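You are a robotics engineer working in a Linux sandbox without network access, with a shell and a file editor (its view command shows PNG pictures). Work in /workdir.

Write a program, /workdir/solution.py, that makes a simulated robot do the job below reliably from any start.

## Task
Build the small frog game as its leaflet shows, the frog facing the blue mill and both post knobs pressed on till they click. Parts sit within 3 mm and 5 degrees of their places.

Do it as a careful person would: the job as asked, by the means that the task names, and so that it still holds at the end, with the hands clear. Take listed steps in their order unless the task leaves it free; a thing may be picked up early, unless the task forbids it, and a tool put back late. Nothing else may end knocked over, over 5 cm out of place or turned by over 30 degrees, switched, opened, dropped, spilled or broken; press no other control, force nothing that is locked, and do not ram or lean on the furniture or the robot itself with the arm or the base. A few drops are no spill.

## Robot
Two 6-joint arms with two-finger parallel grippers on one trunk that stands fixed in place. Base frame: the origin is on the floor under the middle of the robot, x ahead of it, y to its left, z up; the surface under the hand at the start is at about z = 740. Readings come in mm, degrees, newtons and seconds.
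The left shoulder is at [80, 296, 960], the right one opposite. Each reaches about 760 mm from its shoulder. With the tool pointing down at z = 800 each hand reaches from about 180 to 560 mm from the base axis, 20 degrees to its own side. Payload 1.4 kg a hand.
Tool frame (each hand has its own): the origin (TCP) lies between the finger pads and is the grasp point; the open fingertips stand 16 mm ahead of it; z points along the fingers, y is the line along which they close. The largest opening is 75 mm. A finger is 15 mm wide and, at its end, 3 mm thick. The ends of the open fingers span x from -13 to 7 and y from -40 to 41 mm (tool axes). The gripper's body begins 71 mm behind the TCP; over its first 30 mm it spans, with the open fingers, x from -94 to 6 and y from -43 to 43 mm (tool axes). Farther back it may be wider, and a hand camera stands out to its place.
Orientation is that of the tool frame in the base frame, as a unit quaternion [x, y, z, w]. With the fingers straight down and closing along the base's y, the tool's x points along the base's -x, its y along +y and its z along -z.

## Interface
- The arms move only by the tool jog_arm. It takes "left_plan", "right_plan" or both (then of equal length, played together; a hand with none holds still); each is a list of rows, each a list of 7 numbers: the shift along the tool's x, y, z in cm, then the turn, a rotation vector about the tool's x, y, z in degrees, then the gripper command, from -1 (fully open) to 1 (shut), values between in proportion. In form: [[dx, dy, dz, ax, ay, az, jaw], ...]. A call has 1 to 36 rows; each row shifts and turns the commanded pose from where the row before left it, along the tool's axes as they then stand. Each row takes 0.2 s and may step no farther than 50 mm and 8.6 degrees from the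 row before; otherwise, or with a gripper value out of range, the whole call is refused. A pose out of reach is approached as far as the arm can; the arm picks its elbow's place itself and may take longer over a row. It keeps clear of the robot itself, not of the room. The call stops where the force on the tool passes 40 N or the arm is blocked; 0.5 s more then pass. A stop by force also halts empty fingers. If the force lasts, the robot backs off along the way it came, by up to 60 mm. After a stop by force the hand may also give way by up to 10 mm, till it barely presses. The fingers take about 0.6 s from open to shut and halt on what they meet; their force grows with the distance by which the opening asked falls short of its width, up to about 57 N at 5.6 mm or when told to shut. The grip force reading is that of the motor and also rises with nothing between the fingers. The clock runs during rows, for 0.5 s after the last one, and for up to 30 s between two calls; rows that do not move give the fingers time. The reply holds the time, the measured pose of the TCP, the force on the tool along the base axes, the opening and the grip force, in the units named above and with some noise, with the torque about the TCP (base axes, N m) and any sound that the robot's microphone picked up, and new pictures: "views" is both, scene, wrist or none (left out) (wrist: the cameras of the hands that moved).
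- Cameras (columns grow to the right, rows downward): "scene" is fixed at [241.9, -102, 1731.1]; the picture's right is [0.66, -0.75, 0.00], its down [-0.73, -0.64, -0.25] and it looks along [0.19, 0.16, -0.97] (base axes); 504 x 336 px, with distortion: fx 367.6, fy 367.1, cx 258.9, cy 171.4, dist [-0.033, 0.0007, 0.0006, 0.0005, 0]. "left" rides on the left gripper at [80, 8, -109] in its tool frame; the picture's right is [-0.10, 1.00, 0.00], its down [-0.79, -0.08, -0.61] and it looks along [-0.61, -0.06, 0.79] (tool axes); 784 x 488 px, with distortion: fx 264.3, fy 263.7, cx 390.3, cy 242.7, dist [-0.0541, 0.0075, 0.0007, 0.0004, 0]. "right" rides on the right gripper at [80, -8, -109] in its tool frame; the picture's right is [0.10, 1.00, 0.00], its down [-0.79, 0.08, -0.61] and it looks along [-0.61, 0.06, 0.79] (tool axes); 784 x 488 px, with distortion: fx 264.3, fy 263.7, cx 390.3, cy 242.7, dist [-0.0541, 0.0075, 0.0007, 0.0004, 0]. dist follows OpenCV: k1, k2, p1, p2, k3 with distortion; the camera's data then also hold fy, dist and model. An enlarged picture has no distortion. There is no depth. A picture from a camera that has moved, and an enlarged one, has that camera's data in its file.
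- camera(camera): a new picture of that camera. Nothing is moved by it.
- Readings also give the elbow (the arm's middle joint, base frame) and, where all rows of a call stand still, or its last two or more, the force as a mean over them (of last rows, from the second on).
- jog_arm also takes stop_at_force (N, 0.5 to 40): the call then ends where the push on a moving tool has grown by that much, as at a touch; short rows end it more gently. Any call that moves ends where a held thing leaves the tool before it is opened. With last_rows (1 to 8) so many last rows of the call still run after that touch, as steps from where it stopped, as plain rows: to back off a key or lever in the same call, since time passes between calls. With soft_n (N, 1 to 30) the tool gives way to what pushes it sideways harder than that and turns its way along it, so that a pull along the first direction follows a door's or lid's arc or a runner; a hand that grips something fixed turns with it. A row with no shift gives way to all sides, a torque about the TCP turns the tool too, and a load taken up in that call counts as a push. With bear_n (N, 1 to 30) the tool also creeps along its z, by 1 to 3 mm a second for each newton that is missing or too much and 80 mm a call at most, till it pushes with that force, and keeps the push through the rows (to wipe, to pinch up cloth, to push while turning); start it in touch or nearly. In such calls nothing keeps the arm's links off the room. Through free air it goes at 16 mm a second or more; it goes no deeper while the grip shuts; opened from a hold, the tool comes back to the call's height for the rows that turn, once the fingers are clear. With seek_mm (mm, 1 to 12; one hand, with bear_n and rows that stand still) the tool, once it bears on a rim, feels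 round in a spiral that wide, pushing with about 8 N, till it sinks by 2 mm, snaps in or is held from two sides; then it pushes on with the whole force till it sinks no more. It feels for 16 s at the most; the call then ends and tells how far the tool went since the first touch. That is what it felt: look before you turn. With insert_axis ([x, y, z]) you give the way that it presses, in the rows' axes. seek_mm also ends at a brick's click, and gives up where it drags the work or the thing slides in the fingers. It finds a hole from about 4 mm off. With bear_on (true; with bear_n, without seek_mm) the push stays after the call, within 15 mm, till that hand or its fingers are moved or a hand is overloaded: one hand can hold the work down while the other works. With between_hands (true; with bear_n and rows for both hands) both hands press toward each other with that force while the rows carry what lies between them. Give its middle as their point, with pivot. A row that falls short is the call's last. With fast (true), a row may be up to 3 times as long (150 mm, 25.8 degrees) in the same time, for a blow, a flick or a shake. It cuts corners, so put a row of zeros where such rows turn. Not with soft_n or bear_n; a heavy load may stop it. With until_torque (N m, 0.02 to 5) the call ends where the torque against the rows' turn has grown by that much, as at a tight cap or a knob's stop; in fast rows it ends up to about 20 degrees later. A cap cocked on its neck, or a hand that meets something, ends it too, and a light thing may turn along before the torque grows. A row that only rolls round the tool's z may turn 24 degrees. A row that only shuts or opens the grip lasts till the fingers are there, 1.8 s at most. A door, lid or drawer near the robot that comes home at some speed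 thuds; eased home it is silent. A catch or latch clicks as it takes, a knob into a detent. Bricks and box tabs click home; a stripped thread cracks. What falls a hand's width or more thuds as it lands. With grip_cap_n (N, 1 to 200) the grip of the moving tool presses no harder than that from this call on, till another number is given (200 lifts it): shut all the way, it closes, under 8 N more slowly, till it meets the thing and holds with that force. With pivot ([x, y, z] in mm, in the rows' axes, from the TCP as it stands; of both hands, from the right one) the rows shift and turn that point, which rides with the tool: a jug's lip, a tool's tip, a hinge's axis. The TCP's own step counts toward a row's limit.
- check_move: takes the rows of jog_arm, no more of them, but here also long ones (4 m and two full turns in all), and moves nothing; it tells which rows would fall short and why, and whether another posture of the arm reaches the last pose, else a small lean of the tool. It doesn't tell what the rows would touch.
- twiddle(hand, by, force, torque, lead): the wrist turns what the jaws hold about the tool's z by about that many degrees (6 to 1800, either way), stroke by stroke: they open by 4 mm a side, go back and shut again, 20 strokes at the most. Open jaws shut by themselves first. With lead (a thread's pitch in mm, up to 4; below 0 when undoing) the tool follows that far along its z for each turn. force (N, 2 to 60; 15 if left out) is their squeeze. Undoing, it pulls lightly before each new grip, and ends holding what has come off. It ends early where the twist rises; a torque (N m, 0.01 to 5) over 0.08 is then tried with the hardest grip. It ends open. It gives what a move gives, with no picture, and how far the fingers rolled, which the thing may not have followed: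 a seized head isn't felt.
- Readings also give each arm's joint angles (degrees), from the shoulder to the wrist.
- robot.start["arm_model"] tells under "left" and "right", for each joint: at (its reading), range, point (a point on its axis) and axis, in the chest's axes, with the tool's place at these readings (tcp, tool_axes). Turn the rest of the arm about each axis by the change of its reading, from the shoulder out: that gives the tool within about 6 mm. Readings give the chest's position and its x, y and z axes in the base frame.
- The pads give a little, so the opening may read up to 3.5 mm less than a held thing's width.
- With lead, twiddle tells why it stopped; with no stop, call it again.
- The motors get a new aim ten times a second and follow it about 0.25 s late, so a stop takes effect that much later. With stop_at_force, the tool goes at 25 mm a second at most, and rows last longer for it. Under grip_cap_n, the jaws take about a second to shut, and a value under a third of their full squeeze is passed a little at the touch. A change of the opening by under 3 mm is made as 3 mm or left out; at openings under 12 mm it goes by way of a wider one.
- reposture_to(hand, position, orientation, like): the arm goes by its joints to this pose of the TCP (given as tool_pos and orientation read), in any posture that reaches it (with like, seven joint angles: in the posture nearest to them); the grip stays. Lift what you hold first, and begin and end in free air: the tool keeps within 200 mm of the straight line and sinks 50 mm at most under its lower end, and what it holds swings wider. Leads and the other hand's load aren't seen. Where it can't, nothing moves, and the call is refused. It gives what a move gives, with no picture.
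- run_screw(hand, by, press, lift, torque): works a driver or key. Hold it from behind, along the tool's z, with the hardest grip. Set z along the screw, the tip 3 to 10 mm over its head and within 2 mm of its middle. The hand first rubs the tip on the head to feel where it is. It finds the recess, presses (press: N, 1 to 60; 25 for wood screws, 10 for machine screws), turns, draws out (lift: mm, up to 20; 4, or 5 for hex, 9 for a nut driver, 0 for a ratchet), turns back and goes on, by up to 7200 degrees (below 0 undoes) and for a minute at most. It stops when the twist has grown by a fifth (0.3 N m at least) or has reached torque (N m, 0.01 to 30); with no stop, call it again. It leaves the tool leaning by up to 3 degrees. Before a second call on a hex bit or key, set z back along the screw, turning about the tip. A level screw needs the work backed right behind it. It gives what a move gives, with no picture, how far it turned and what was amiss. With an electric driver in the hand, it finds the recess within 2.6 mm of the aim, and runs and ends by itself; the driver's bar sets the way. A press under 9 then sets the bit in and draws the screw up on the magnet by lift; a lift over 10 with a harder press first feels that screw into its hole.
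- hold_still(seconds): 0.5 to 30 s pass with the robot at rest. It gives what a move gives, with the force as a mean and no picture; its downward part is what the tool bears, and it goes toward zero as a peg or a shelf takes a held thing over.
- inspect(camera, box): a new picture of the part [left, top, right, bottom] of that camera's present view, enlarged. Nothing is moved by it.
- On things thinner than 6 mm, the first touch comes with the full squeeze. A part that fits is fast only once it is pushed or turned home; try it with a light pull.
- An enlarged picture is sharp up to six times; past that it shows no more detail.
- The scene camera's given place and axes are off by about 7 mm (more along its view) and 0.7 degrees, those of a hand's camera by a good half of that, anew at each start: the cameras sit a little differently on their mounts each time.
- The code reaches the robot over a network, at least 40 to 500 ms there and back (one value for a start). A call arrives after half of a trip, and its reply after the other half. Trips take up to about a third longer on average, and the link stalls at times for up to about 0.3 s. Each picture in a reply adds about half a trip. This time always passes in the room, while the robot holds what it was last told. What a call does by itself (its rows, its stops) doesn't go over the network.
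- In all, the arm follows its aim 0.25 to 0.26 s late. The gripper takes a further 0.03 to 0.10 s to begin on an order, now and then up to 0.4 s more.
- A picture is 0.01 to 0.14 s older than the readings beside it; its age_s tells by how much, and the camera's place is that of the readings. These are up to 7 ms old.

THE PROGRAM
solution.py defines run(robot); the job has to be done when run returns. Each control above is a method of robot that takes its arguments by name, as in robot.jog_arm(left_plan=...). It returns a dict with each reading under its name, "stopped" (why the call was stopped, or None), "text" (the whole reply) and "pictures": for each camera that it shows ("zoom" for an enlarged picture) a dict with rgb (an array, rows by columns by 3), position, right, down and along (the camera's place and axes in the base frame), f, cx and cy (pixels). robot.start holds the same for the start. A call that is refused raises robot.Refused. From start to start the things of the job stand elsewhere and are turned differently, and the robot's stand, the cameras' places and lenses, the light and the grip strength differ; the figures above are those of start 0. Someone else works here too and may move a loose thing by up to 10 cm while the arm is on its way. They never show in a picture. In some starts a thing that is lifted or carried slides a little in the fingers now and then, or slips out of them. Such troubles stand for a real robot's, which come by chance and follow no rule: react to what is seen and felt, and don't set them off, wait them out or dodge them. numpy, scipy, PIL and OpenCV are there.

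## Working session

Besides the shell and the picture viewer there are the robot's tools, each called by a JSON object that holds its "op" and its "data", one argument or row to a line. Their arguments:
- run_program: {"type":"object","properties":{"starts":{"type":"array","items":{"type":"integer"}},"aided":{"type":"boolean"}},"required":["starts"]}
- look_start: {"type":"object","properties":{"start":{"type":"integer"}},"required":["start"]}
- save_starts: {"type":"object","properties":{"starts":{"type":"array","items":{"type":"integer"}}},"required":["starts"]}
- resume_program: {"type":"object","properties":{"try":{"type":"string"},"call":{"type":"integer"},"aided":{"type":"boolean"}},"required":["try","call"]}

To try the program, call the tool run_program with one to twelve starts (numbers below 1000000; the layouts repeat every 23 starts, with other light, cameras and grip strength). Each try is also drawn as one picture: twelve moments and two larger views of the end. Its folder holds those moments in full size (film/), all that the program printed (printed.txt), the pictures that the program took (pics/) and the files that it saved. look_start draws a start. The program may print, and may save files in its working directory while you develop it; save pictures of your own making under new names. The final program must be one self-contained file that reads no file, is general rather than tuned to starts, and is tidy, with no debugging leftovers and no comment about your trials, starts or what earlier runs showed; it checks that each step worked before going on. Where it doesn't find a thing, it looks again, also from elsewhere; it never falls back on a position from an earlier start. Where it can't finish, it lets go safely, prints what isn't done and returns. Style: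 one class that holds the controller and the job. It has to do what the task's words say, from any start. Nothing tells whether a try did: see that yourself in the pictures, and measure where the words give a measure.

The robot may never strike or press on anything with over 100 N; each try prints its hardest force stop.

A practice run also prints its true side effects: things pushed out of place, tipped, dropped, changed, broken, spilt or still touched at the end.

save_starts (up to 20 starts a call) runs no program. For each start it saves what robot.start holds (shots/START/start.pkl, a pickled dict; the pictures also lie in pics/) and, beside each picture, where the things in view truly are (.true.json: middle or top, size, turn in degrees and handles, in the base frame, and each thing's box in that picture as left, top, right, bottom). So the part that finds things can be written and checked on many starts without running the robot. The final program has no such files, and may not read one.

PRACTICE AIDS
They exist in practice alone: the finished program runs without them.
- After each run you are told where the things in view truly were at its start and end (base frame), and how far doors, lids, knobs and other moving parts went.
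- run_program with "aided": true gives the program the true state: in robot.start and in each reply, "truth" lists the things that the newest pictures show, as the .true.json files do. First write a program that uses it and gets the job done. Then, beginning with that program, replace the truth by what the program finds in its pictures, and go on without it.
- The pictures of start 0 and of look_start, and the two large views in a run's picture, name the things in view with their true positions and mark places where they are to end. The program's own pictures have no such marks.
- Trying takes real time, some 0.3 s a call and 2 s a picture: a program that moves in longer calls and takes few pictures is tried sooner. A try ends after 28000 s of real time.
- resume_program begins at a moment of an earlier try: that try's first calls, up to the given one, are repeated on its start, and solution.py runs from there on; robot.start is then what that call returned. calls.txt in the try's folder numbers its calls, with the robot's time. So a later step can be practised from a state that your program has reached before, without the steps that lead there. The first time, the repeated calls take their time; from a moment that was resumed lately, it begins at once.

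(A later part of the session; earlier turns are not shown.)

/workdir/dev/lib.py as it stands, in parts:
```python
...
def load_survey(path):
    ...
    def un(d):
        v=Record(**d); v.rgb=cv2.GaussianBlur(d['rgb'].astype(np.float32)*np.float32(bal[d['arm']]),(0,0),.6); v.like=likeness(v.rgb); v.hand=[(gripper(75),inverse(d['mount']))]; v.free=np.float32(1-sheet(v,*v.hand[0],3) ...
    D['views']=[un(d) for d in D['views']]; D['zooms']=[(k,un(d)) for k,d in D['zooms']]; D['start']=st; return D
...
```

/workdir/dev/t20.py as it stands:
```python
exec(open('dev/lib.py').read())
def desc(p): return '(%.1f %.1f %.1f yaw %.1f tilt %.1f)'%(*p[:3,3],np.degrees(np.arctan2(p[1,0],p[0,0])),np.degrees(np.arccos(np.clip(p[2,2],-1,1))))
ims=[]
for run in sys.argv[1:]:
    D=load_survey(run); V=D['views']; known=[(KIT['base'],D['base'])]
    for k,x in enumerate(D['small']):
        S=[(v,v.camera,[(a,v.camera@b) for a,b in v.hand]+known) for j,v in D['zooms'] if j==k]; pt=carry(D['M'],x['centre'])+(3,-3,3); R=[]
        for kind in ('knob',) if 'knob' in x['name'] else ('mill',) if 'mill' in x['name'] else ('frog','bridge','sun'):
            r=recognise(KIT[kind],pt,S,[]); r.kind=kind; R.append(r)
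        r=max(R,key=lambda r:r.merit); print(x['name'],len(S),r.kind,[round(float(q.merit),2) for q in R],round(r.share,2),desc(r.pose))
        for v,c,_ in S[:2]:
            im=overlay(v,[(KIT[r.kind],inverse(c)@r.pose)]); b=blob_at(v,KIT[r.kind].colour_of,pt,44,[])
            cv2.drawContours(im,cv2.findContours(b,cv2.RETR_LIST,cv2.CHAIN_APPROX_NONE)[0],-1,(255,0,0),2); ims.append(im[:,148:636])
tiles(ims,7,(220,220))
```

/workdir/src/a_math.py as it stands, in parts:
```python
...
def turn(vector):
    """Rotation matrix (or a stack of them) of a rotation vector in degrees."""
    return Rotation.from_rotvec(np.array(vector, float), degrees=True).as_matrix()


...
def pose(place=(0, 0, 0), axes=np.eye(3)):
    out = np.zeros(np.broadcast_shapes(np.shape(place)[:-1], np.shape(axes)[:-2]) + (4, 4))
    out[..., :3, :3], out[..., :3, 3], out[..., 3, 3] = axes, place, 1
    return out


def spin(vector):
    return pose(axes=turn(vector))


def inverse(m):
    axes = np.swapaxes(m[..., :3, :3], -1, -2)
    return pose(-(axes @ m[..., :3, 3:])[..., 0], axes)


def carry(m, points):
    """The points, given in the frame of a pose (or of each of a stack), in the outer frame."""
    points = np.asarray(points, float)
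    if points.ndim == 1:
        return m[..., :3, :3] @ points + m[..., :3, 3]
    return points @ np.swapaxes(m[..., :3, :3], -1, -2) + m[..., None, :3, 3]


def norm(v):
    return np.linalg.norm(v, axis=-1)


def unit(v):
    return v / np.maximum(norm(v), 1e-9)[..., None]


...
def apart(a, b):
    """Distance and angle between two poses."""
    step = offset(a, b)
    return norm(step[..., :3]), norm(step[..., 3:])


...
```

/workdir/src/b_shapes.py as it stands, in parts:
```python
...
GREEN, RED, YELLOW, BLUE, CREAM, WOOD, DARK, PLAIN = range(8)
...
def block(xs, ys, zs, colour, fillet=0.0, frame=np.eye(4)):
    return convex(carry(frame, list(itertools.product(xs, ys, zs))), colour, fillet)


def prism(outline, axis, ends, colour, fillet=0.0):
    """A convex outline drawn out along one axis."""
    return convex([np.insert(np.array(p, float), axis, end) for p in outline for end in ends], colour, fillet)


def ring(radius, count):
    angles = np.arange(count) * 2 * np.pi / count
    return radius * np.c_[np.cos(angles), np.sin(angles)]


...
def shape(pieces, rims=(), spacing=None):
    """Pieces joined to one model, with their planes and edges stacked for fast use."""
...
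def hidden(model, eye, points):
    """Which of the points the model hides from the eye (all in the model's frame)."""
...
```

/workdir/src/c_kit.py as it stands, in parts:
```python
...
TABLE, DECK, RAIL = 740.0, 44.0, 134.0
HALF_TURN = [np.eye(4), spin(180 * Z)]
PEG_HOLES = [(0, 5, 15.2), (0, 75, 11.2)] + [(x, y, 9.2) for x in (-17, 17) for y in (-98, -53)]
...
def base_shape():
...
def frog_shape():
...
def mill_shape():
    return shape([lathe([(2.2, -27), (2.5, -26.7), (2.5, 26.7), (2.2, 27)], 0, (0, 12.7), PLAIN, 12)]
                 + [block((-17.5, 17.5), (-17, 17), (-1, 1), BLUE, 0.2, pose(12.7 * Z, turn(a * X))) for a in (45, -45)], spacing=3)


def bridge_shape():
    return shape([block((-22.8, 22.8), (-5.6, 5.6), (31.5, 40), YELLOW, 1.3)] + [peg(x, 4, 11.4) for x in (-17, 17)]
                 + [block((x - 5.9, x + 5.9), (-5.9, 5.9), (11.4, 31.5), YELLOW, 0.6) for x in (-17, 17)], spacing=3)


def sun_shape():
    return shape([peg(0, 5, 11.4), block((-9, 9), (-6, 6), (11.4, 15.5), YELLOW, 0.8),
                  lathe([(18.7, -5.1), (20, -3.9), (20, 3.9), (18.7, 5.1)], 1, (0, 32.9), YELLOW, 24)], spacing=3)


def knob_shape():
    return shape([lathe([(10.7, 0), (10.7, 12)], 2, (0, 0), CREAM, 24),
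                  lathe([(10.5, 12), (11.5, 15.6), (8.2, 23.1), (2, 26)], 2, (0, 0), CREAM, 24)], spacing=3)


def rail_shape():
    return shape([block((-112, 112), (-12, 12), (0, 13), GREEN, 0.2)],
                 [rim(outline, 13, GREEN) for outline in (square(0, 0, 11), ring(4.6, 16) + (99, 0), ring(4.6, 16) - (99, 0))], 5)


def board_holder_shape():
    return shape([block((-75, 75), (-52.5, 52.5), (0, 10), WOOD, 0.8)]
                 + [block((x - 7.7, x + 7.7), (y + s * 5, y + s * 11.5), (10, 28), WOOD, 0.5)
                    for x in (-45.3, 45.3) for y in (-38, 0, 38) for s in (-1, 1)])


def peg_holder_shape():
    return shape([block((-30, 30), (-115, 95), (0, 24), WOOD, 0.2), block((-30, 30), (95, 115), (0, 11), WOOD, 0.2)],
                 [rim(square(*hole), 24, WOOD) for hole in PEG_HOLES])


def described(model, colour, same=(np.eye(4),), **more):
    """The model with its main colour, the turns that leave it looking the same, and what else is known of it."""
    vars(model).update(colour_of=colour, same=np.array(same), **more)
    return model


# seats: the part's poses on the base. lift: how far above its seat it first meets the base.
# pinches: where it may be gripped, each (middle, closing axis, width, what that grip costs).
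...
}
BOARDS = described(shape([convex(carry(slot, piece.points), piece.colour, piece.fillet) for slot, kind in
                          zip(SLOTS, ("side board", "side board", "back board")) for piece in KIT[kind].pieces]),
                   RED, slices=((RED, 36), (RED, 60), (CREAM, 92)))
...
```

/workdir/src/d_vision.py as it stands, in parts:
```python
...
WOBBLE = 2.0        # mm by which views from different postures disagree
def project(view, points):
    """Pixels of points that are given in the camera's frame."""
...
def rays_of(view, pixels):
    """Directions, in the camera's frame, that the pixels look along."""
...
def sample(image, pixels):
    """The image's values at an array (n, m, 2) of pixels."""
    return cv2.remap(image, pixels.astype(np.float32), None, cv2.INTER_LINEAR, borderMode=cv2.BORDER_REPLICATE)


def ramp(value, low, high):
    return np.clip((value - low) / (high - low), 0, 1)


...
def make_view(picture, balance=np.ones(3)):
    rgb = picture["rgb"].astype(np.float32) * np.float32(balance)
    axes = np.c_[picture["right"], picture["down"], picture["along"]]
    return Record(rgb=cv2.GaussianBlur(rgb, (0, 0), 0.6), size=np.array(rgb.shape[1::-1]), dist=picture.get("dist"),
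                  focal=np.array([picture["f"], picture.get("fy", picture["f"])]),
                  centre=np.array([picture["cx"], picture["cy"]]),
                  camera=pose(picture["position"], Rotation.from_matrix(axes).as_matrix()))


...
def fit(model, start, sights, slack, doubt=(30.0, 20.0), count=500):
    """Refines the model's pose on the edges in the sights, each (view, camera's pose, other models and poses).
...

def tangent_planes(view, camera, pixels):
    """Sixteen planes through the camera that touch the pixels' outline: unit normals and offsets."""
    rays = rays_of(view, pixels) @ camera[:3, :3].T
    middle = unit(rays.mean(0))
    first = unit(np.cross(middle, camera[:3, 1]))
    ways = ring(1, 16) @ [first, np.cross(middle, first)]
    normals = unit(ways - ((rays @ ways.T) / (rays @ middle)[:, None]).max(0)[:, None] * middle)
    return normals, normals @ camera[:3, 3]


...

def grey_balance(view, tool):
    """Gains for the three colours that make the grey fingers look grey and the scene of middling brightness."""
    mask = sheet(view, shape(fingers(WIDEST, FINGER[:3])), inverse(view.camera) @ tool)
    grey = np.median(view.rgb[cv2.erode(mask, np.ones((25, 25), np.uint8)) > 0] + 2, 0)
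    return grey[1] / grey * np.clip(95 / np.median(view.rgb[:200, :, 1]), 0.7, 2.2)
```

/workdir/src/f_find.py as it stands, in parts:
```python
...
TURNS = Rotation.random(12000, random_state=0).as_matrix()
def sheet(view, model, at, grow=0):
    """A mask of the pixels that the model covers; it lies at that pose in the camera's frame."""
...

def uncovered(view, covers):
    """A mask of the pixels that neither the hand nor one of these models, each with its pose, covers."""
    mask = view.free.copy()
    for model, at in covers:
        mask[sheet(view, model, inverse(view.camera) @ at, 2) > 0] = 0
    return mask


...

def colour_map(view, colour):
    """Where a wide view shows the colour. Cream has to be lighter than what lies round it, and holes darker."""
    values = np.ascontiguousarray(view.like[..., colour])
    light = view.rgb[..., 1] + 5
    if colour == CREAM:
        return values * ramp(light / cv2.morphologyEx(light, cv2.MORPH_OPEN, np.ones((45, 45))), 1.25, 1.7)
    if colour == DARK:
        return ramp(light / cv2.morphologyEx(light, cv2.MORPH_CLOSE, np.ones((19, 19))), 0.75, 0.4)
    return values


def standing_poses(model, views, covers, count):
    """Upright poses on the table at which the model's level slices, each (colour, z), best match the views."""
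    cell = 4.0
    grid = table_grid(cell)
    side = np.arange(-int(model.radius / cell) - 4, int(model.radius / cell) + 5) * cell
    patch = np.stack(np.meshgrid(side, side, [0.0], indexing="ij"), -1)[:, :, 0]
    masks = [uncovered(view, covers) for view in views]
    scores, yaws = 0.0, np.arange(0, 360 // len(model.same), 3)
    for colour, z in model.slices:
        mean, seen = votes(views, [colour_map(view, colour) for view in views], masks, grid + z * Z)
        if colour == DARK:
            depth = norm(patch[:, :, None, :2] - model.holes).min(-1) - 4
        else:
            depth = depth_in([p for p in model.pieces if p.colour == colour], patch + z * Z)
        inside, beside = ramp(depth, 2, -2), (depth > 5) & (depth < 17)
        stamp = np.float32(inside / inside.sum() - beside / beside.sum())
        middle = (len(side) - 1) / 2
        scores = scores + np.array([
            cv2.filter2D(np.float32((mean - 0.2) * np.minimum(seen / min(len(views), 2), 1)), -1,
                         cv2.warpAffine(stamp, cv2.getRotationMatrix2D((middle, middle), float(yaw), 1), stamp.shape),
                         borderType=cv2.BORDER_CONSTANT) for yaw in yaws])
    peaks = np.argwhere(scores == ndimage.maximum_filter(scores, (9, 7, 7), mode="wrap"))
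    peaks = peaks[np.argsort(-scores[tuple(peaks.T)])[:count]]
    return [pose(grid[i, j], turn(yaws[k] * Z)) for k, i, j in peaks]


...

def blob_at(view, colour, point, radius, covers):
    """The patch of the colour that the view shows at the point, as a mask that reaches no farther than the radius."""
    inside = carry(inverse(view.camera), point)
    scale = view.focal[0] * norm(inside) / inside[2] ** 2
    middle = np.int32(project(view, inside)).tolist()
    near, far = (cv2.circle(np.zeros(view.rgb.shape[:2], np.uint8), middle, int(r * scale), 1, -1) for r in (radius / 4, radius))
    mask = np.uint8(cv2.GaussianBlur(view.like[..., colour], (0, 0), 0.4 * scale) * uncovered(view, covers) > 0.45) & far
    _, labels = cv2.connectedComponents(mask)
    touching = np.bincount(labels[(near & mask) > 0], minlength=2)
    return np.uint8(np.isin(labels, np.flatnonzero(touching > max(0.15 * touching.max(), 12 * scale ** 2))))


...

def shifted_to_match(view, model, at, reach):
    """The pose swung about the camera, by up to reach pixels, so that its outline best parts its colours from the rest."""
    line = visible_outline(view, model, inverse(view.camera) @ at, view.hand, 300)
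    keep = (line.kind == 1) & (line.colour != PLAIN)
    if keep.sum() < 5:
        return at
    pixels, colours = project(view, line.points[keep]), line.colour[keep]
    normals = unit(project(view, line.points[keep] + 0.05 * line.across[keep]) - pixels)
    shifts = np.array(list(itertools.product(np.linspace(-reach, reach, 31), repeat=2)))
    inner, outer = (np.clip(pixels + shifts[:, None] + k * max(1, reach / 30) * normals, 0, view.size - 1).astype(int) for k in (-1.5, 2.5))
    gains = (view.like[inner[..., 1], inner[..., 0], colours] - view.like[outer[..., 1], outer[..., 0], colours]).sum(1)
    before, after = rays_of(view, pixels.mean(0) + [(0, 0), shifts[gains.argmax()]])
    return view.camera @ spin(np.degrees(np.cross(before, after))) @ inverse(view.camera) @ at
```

View /workdir/pics/b.png

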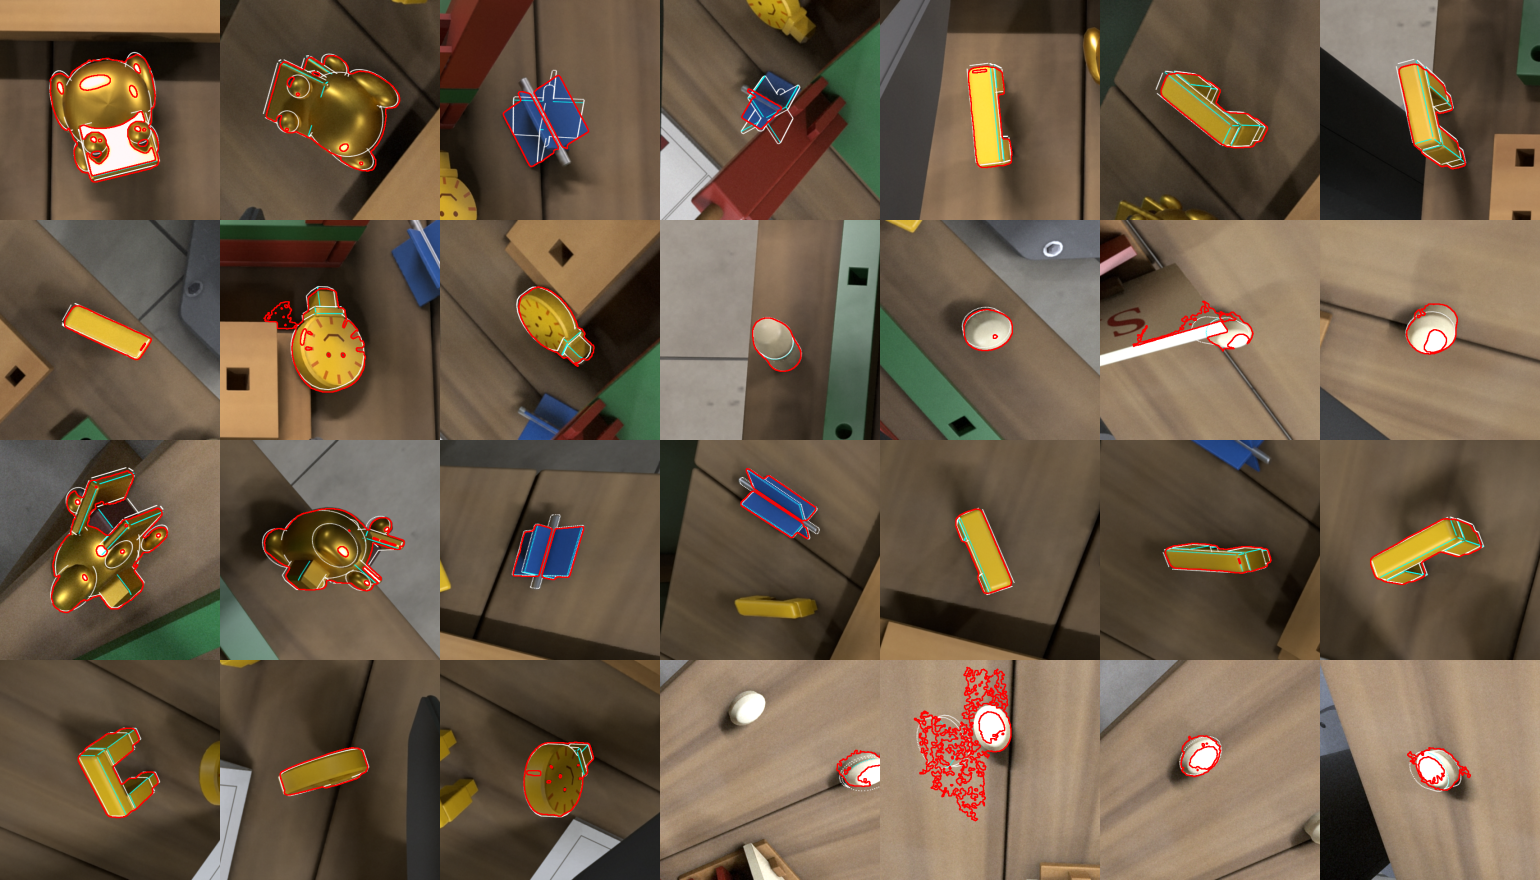

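```bash
cd /workdir && export OMP_NUM_THREADS=1 && python3 - <<'E'
p='/workdir/src/d_vision.py'; s=open(p).read()
a=s.index('def tangent_planes('); b=s.index('def grey_balance')
s=s[:a]+s[b:]
s=s.replace('''    rgb = picture["rgb"].astype(np.float32) * np.float32(balance)
''','''    """The picture with its colours balanced. What is too bright to have a colour is taken for cream."""
    rgb = picture["rgb"].astype(np.float32) * np.float32(balance)
    glare = (ramp(picture["rgb"].max(-1), 235.0, 252.0) * ramp(picture["rgb"].min(-1), 170.0, 200.0))[..., None]
    rgb = np.float32(rgb + glare * (rgb[..., 1:2] * (1.03, 1.0, 0.82) - rgb))
''')
gb=s[s.index('def grey_balance'):]; s=s[:s.index('def grey_balance')].rstrip()+'\n'
open(p,'w').write(s)
p='/workdir/src/f_find.py'; s=open(p).read()
s=s.replace('def uncovered(',gb.rstrip()+'\n\n\ndef uncovered(')
a=s.index('def colour_map('); b=s.index('def standing_poses')
s=s[:a]+'''def colour_map(view, colour, scale=1.0):
    """Where the view, of so many pixels to the mm, shows the colour. Cream has to be lighter than what lies round it, holes darker."""
    values = np.ascontiguousarray(view.like[..., colour])
    light = view.rgb[..., 1] + 5
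    if colour == CREAM:
        return values * ramp(light / cv2.morphologyEx(light, cv2.MORPH_OPEN, np.ones((int(22 * scale) * 2 + 1,) * 2)), 1.2, 1.55)
    if colour == DARK:
        return ramp(light / cv2.morphologyEx(light, cv2.MORPH_CLOSE, np.ones((19, 19))), 0.75, 0.4)
    return values


'''+s[b:]
a=s.index('def blob_at('); b=s.index('def shifted_to_match')
s=s[:a]+'''def blob_at(sight, colour, point, radius, covers):
    """The patch of the colour that the sight shows within the radius of the point, and which pixels are open to view."""
    view, camera, others = sight
    inside = carry(inverse(camera), point)
    scale = view.focal[0] * norm(inside) / inside[2] ** 2
    middle = np.int32(project(view, inside)).tolist()
    near, far = (cv2.circle(np.zeros(view.rgb.shape[:2], np.uint8), middle, int(r * scale), 1, -1) for r in (radius / 4, radius))
    coarse = np.stack(np.meshgrid(*[np.arange(3.5, size, 8) for size in view.size]), -1)
    points = carry(camera, rays_of(view, coarse.reshape(-1, 2)) * (norm(inside) - 12))
    behind = np.any([hidden(model, carry(inverse(at), camera[:3, 3]), carry(inverse(at), points)) for model, at in others], 0)
    open_ = np.uint8(uncovered(view, covers)) & (1 - cv2.resize(np.uint8(behind).reshape(coarse.shape[:2]), view.size.tolist()))
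    mask = np.uint8(cv2.GaussianBlur(colour_map(view, colour, scale), (0, 0), 0.4 * scale) > 0.45) & far & open_
    _, labels = cv2.connectedComponents(cv2.dilate(mask, np.ones((int(3 * scale) + 1,) * 2)))
    touching = np.bincount(labels[(near & mask) > 0], minlength=2)
    mask &= np.isin(labels, np.flatnonzero(touching > max(0.15 * touching.max(), 12 * scale ** 2)))
    return Record(view=view, camera=camera, mask=mask, open=open_, scale=scale)


def tangent_planes(blob):
    """Planes through the camera that touch the blob where it is open to view: unit normals and offsets."""
    pixels = cv2.convexHull(cv2.findNonZero(blob.mask))[:, 0]
    rays = rays_of(blob.view, pixels) @ blob.camera[:3, :3].T
    middle = unit(rays.mean(0))
    first = unit(np.cross(middle, blob.camera[:3, 1]))
    ways = ring(1, 16) @ [first, np.cross(middle, first)]
    spans = (rays @ ways.T) / (rays @ middle)[:, None]
    free = cv2.erode(blob.open, np.ones((11, 11)), borderValue=0)[tuple(pixels[spans.argmax(0)].T[::-1])] > 0
    normals = unit(ways - spans.max(0)[:, None] * middle)[free]
    return normals, normals @ blob.camera[:3, 3]


def poses_within(model, blobs, near, turns, count):
    """The poses, among these turns, in which the model best fills the blobs."""
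    planes = [tangent_planes(blob) for blob in blobs]
    normals, offsets = (np.concatenate(column) for column in zip(*planes))
    if len(normals) < 5:
        return []
    slopes = np.c_[normals, block_diag(*[normal for normal, _ in planes])]
    coloured = np.vstack([piece.points for piece in model.pieces if piece.colour == model.colour_of])
    size, corners = slopes.shape[1], np.float32(coloured[ConvexHull(coloured).vertices] - model.middle)
    prior = np.diag(np.r_[[0.004] * 3, [WOBBLE ** -2] * (size - 3)])
    wanted = offsets - normals @ near - np.stack([(np.float32(normal @ turns) @ corners.T).max(1) for normal in normals], 1)
    weights = np.ones_like(wanted)
    for _ in range(3):
        shifts = np.linalg.solve((weights @ (slopes[:, :, None] * slopes[:, None]).reshape(-1, size * size)).reshape(-1, size, size)
                                 + prior, ((weights * wanted) @ slopes)[..., None])[..., 0]
        misses = wanted - shifts @ slopes.T
        weights = 1 / (1 + (misses / 2) ** 2)
    costs = np.log1p((misses / 1.5) ** 2).mean(1)
    best = np.argsort(costs)[:600]
    poses, costs, shifts = pose(near + shifts[best, :3], turns[best]) @ pose(-model.middle), costs[best], shifts[best]
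    for k, blob in enumerate(blobs, 1):
        outside = cv2.distanceTransform(blob.open - blob.mask, cv2.DIST_L2, 3) / blob.scale
        points = carry(inverse(blob.camera) @ pose(shifts[:, 3 * k:3 * k + 3]) @ poses, model.skin[::len(model.skin) // 250 + 1])
        costs = costs + 3 * np.log1p(sample(outside, project(blob.view, points)) ** 2).mean(1) / len(blobs)
    chosen = []
    for k in np.argsort(costs):
        if len(chosen) < count and all(apart(poses[k], poses[j] @ model.same)[1].min() > 22 for j in chosen):
            chosen.append(k)
    return list(poses[chosen])


def overlap(model, at, blob):
    """How well the model, at that pose, covers the blob and no more, from 0 to 1."""
    drawn = sheet(blob.view, model, inverse(blob.camera) @ at) & blob.open
    return (drawn & blob.mask).sum() / max((drawn | blob.mask).sum(), 1)


def recognise(model, point, blobs, sights):
    """The model's best fit to the blobs at the point, in any attitude; its merit tells how good that is."""
    level = np.array([turn(yaw * Z) @ turn(rest) for yaw in range(0, 360, 6) for rest, _ in model.rests])
    starts = poses_within(model, blobs, point, TURNS, 5) + poses_within(model, blobs, point, level, 3)
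    results = [fit(model, start, sights, 5, count=300) for start in starts + [pose(point - model.middle)]]
    for result in results:
        sunk = max(TABLE - 5 - carry(result.pose, model.corners)[:, 2].min(), 0)
        result.merit = result.share * (0.3 + np.mean([overlap(model, result.pose, blob) for blob in blobs])) / (1 + sunk / 8)
    return max(results, key=lambda result: result.merit)


'''+s[b:]
open(p,'w').write(s)

p='/workdir/src/c_kit.py'; s=open(p).read()
a=s.index('# seats:'); b=s.index('BOARDS = ')
s=s[:a]+'''# slices: level cuts, each (colour, z), by which it is searched for.
# seats: the part's poses on the base. lift: how far above its seat it first meets the base.
# pinches: where it may be gripped, each (middle, closing axis, width, what that grip costs).
# rests: turns from upright in which it may be put on the table, each with a cost.
UPRIGHT = 0 * Z
KIT = {
    "base": described(base_shape(), GREEN, slices=((GREEN, DECK - 3), (RED, DECK + 15), (RED, DECK + 65))),
    "board holder": described(board_holder_shape(), WOOD, HALF_TURN),
    "peg holder": described(peg_holder_shape(), WOOD, slices=((DARK, 24),), holes=np.array(PEG_HOLES)[:, :2]),
    "frog": described(
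        frog_shape(), YELLOW, seats=[pose((0, 30, DECK - 11))], lift=11, rests=[(UPRIGHT, 1)],
        pinches=[((0, -23, 41), X, 31.8, 0), ((0, -25, 25), X, 31.8, 0.7), ((0, 8, 20), X, 51.2, 1)]),
    "mill": described(
        mill_shape(), BLUE, [half @ pose(12.7 * Z) @ spin(a * X) @ pose(-12.7 * Z) for half in HALF_TURN for a in (0, 90, 180, 270)],
        seats=[pose((0, -50, DECK + 22.5 - 12.7))], lift=9, rests=[(UPRIGHT, 0)],
        pinches=[((0, 0, 12.7), X, 54, 0)] + [(12.7 * Z + s * 12 * a, b, 25.4, 0.8) for s in (-1, 1) for a, b in ((Y, Z), (Z, Y))]),
    "bridge": described(
        bridge_shape(), YELLOW, HALF_TURN, seats=[pose((x, -50, DECK - 11.4)) for x in (58, -58)], lift=11.4,
        rests=[(UPRIGHT, 2), (90 * X, 0), (180 * X, 0.7), (90 * Y, 1.5)],
        pinches=[((x, 0, z), Y, 11.5, cost) for x, z, cost in ((0, 35, 0), (-16, 30, 0.3), (16, 30, 0.3))] + [((0, 0, 30), X, 45.8, 0.2)]),
    "side board": described(
        shape([prism([(-72, 0), (72, 0), (72, 70), (42, 70), (-72, 30)], 1, (-4, 4), RED, 0.2)], spacing=5), RED,
        seats=[pose((x, 0, DECK), turn(90 * Z)) for x in (99, -99)], lift=30, rests=[(UPRIGHT, 1)],
        pinches=[((x, 0, min(45 + 0.35 * x, 58)), Y, 8, abs(x - 10) / 60) for x in (-45, -25, -5, 15, 35, 55)]),
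    "back board": described(
        shape([block((-87, 87), (-4, 4), (0, 89), CREAM, 0.5)], spacing=5), CREAM, HALF_TURN,
        seats=[pose((0, 84, DECK))], lift=90, rests=[(UPRIGHT, 1.5)],
        pinches=[((x, 0, 78), Y, 8, abs(x) / 60) for x in (-65, -45, -25, 0, 25, 45, 65)]),
    "rail": described(
        rail_shape(), GREEN, HALF_TURN, slices=((GREEN, 10),), seats=[pose((0, 84, RAIL))], lift=23, rests=[(UPRIGHT, 0)],
        pinches=[((x, 0, 8), Y, 24, abs(x) / 45) for x in (-75, -50, -25, 0, 25, 50, 75)]),
    "knob": described(
        knob_shape(), CREAM, [spin(a * Z) for a in range(0, 360, 15)], seats=[pose((x, 84, RAIL + 13)) for x in (99, -99)], lift=10,
        rests=[(UPRIGHT, 0), (90 * X, 9)], pinches=[((0, 0, 14), turn(a * Z) @ X, 23, 0) for a in range(0, 180, 15)]),
    "sun": described(
        sun_shape(), YELLOW, HALF_TURN, seats=[pose((0, 84, RAIL + 13 - 11.4))], lift=11.4, rests=[(UPRIGHT, 2), (92 * X, 0.3)],
        pinches=[((0, 0, 37), Y, 10.2, 0)] + [((0, 0, 32.9), turn(a * Y) @ X, 40, 0.3 + abs(a) / 50) for a in range(-45, 46, 15)]),
}
'''+s[b:]
open(p,'w').write(s)
p='/workdir/dev/lib.py'; s=open(p).read()
s=s.replace("v.rgb=cv2.GaussianBlur(d['rgb'].astype(np.float32)*np.float32(bal[d['arm']]),(0,0),.6);","v.rgb=make_view(dict(st['pictures']['left'],rgb=d['rgb']),bal[d['arm']]).rgb;")
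open(p,'w').write(s)
p='/workdir/dev/t20.py'; s=open(p).read()
s=s.replace("r=recognise(KIT[kind],pt,S,[]);","B=[blob_at(x_,KIT[kind].colour_of,pt,44,[]) for x_ in S]; r=recognise(KIT[kind],pt,[b for b in B if b.mask.any()],S);")
s=s.replace("for v,c,_ in S[:2]:","for (v,c,_),b in zip(S[:2],B):").replace("b=blob_at(v,KIT[r.kind].colour_of,pt,44,[])","b=b.mask").replace("known=[(KIT['base'],D['base'])]","known=[(KIT['base'],D['base'])]; known+=[(BOARDS,standing_poses(BOARDS,V,known,1)[0])]")
open(p,'w').write(s)
E
time python3 dev/t20.py runs/014_start11 runs/014_start12
```

```text
brass frog 2 frog [0.5, 0.09, 0.09] 0.45 (495.9 -231.9 736.9 yaw 14.2 tilt 0.1)
blue mill 3 mill [0.81] 0.73 (640.4 -95.5 761.4 yaw 114.6 tilt 179.7)
yellow bridge 2 bridge [0.01, 0.8, 0.28] 0.68 (424.5 -258.7 738.6 yaw -82.6 tilt 0.2)
yellow bridge 2 bridge [0.02, 0.76, 0.39] 0.64 (308.6 -125.4 739.1 yaw -73.8 tilt 0.6)
yellow sun 2 sun [0.04, 0.11, 0.73] 0.63 (578.0 -114.0 751.9 yaw 7.5 tilt 92.7)
post knob 3 knob [0.83] 0.76 (316.0 -26.8 735.6 yaw -6.2 tilt 0.5)
post knob 2 knob [0.7] 0.66 (461.2 338.3 738.4 yaw -97.5 tilt 0.3)
brass frog 2 frog [0.55, 0.12, 0.16] 0.48 (285.0 1.9 770.5 yaw 5.4 tilt 110.8)
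blue mill 2 mill [0.89] 0.78 (419.7 -360.5 748.8 yaw -84.5 tilt 89.9)
yellow bridge 2 bridge [0.02, 0.83, 0.39] 0.7 (474.3 -335.4 741.1 yaw -54.1 tilt 0.1)
yellow bridge 3 bridge [0.02, 0.74, 0.3] 0.62 (649.1 -301.7 738.7 yaw 36.9 tilt 0.6)
yellow sun 2 sun [0.03, 0.16, 0.93] 0.76 (596.5 -248.2 740.3 yaw -145.0 tilt 0.5)
post knob 2 knob [0.64] 0.76 (412.3 237.7 737.0 yaw 69.0 tilt 3.2)
post knob 2 knob [0.25] 0.35 (304.4 193.0 738.3 yaw -9.3 tilt 0.8)
real	0m19.247s
user	0m18.184s
sys	0m1.094s
```

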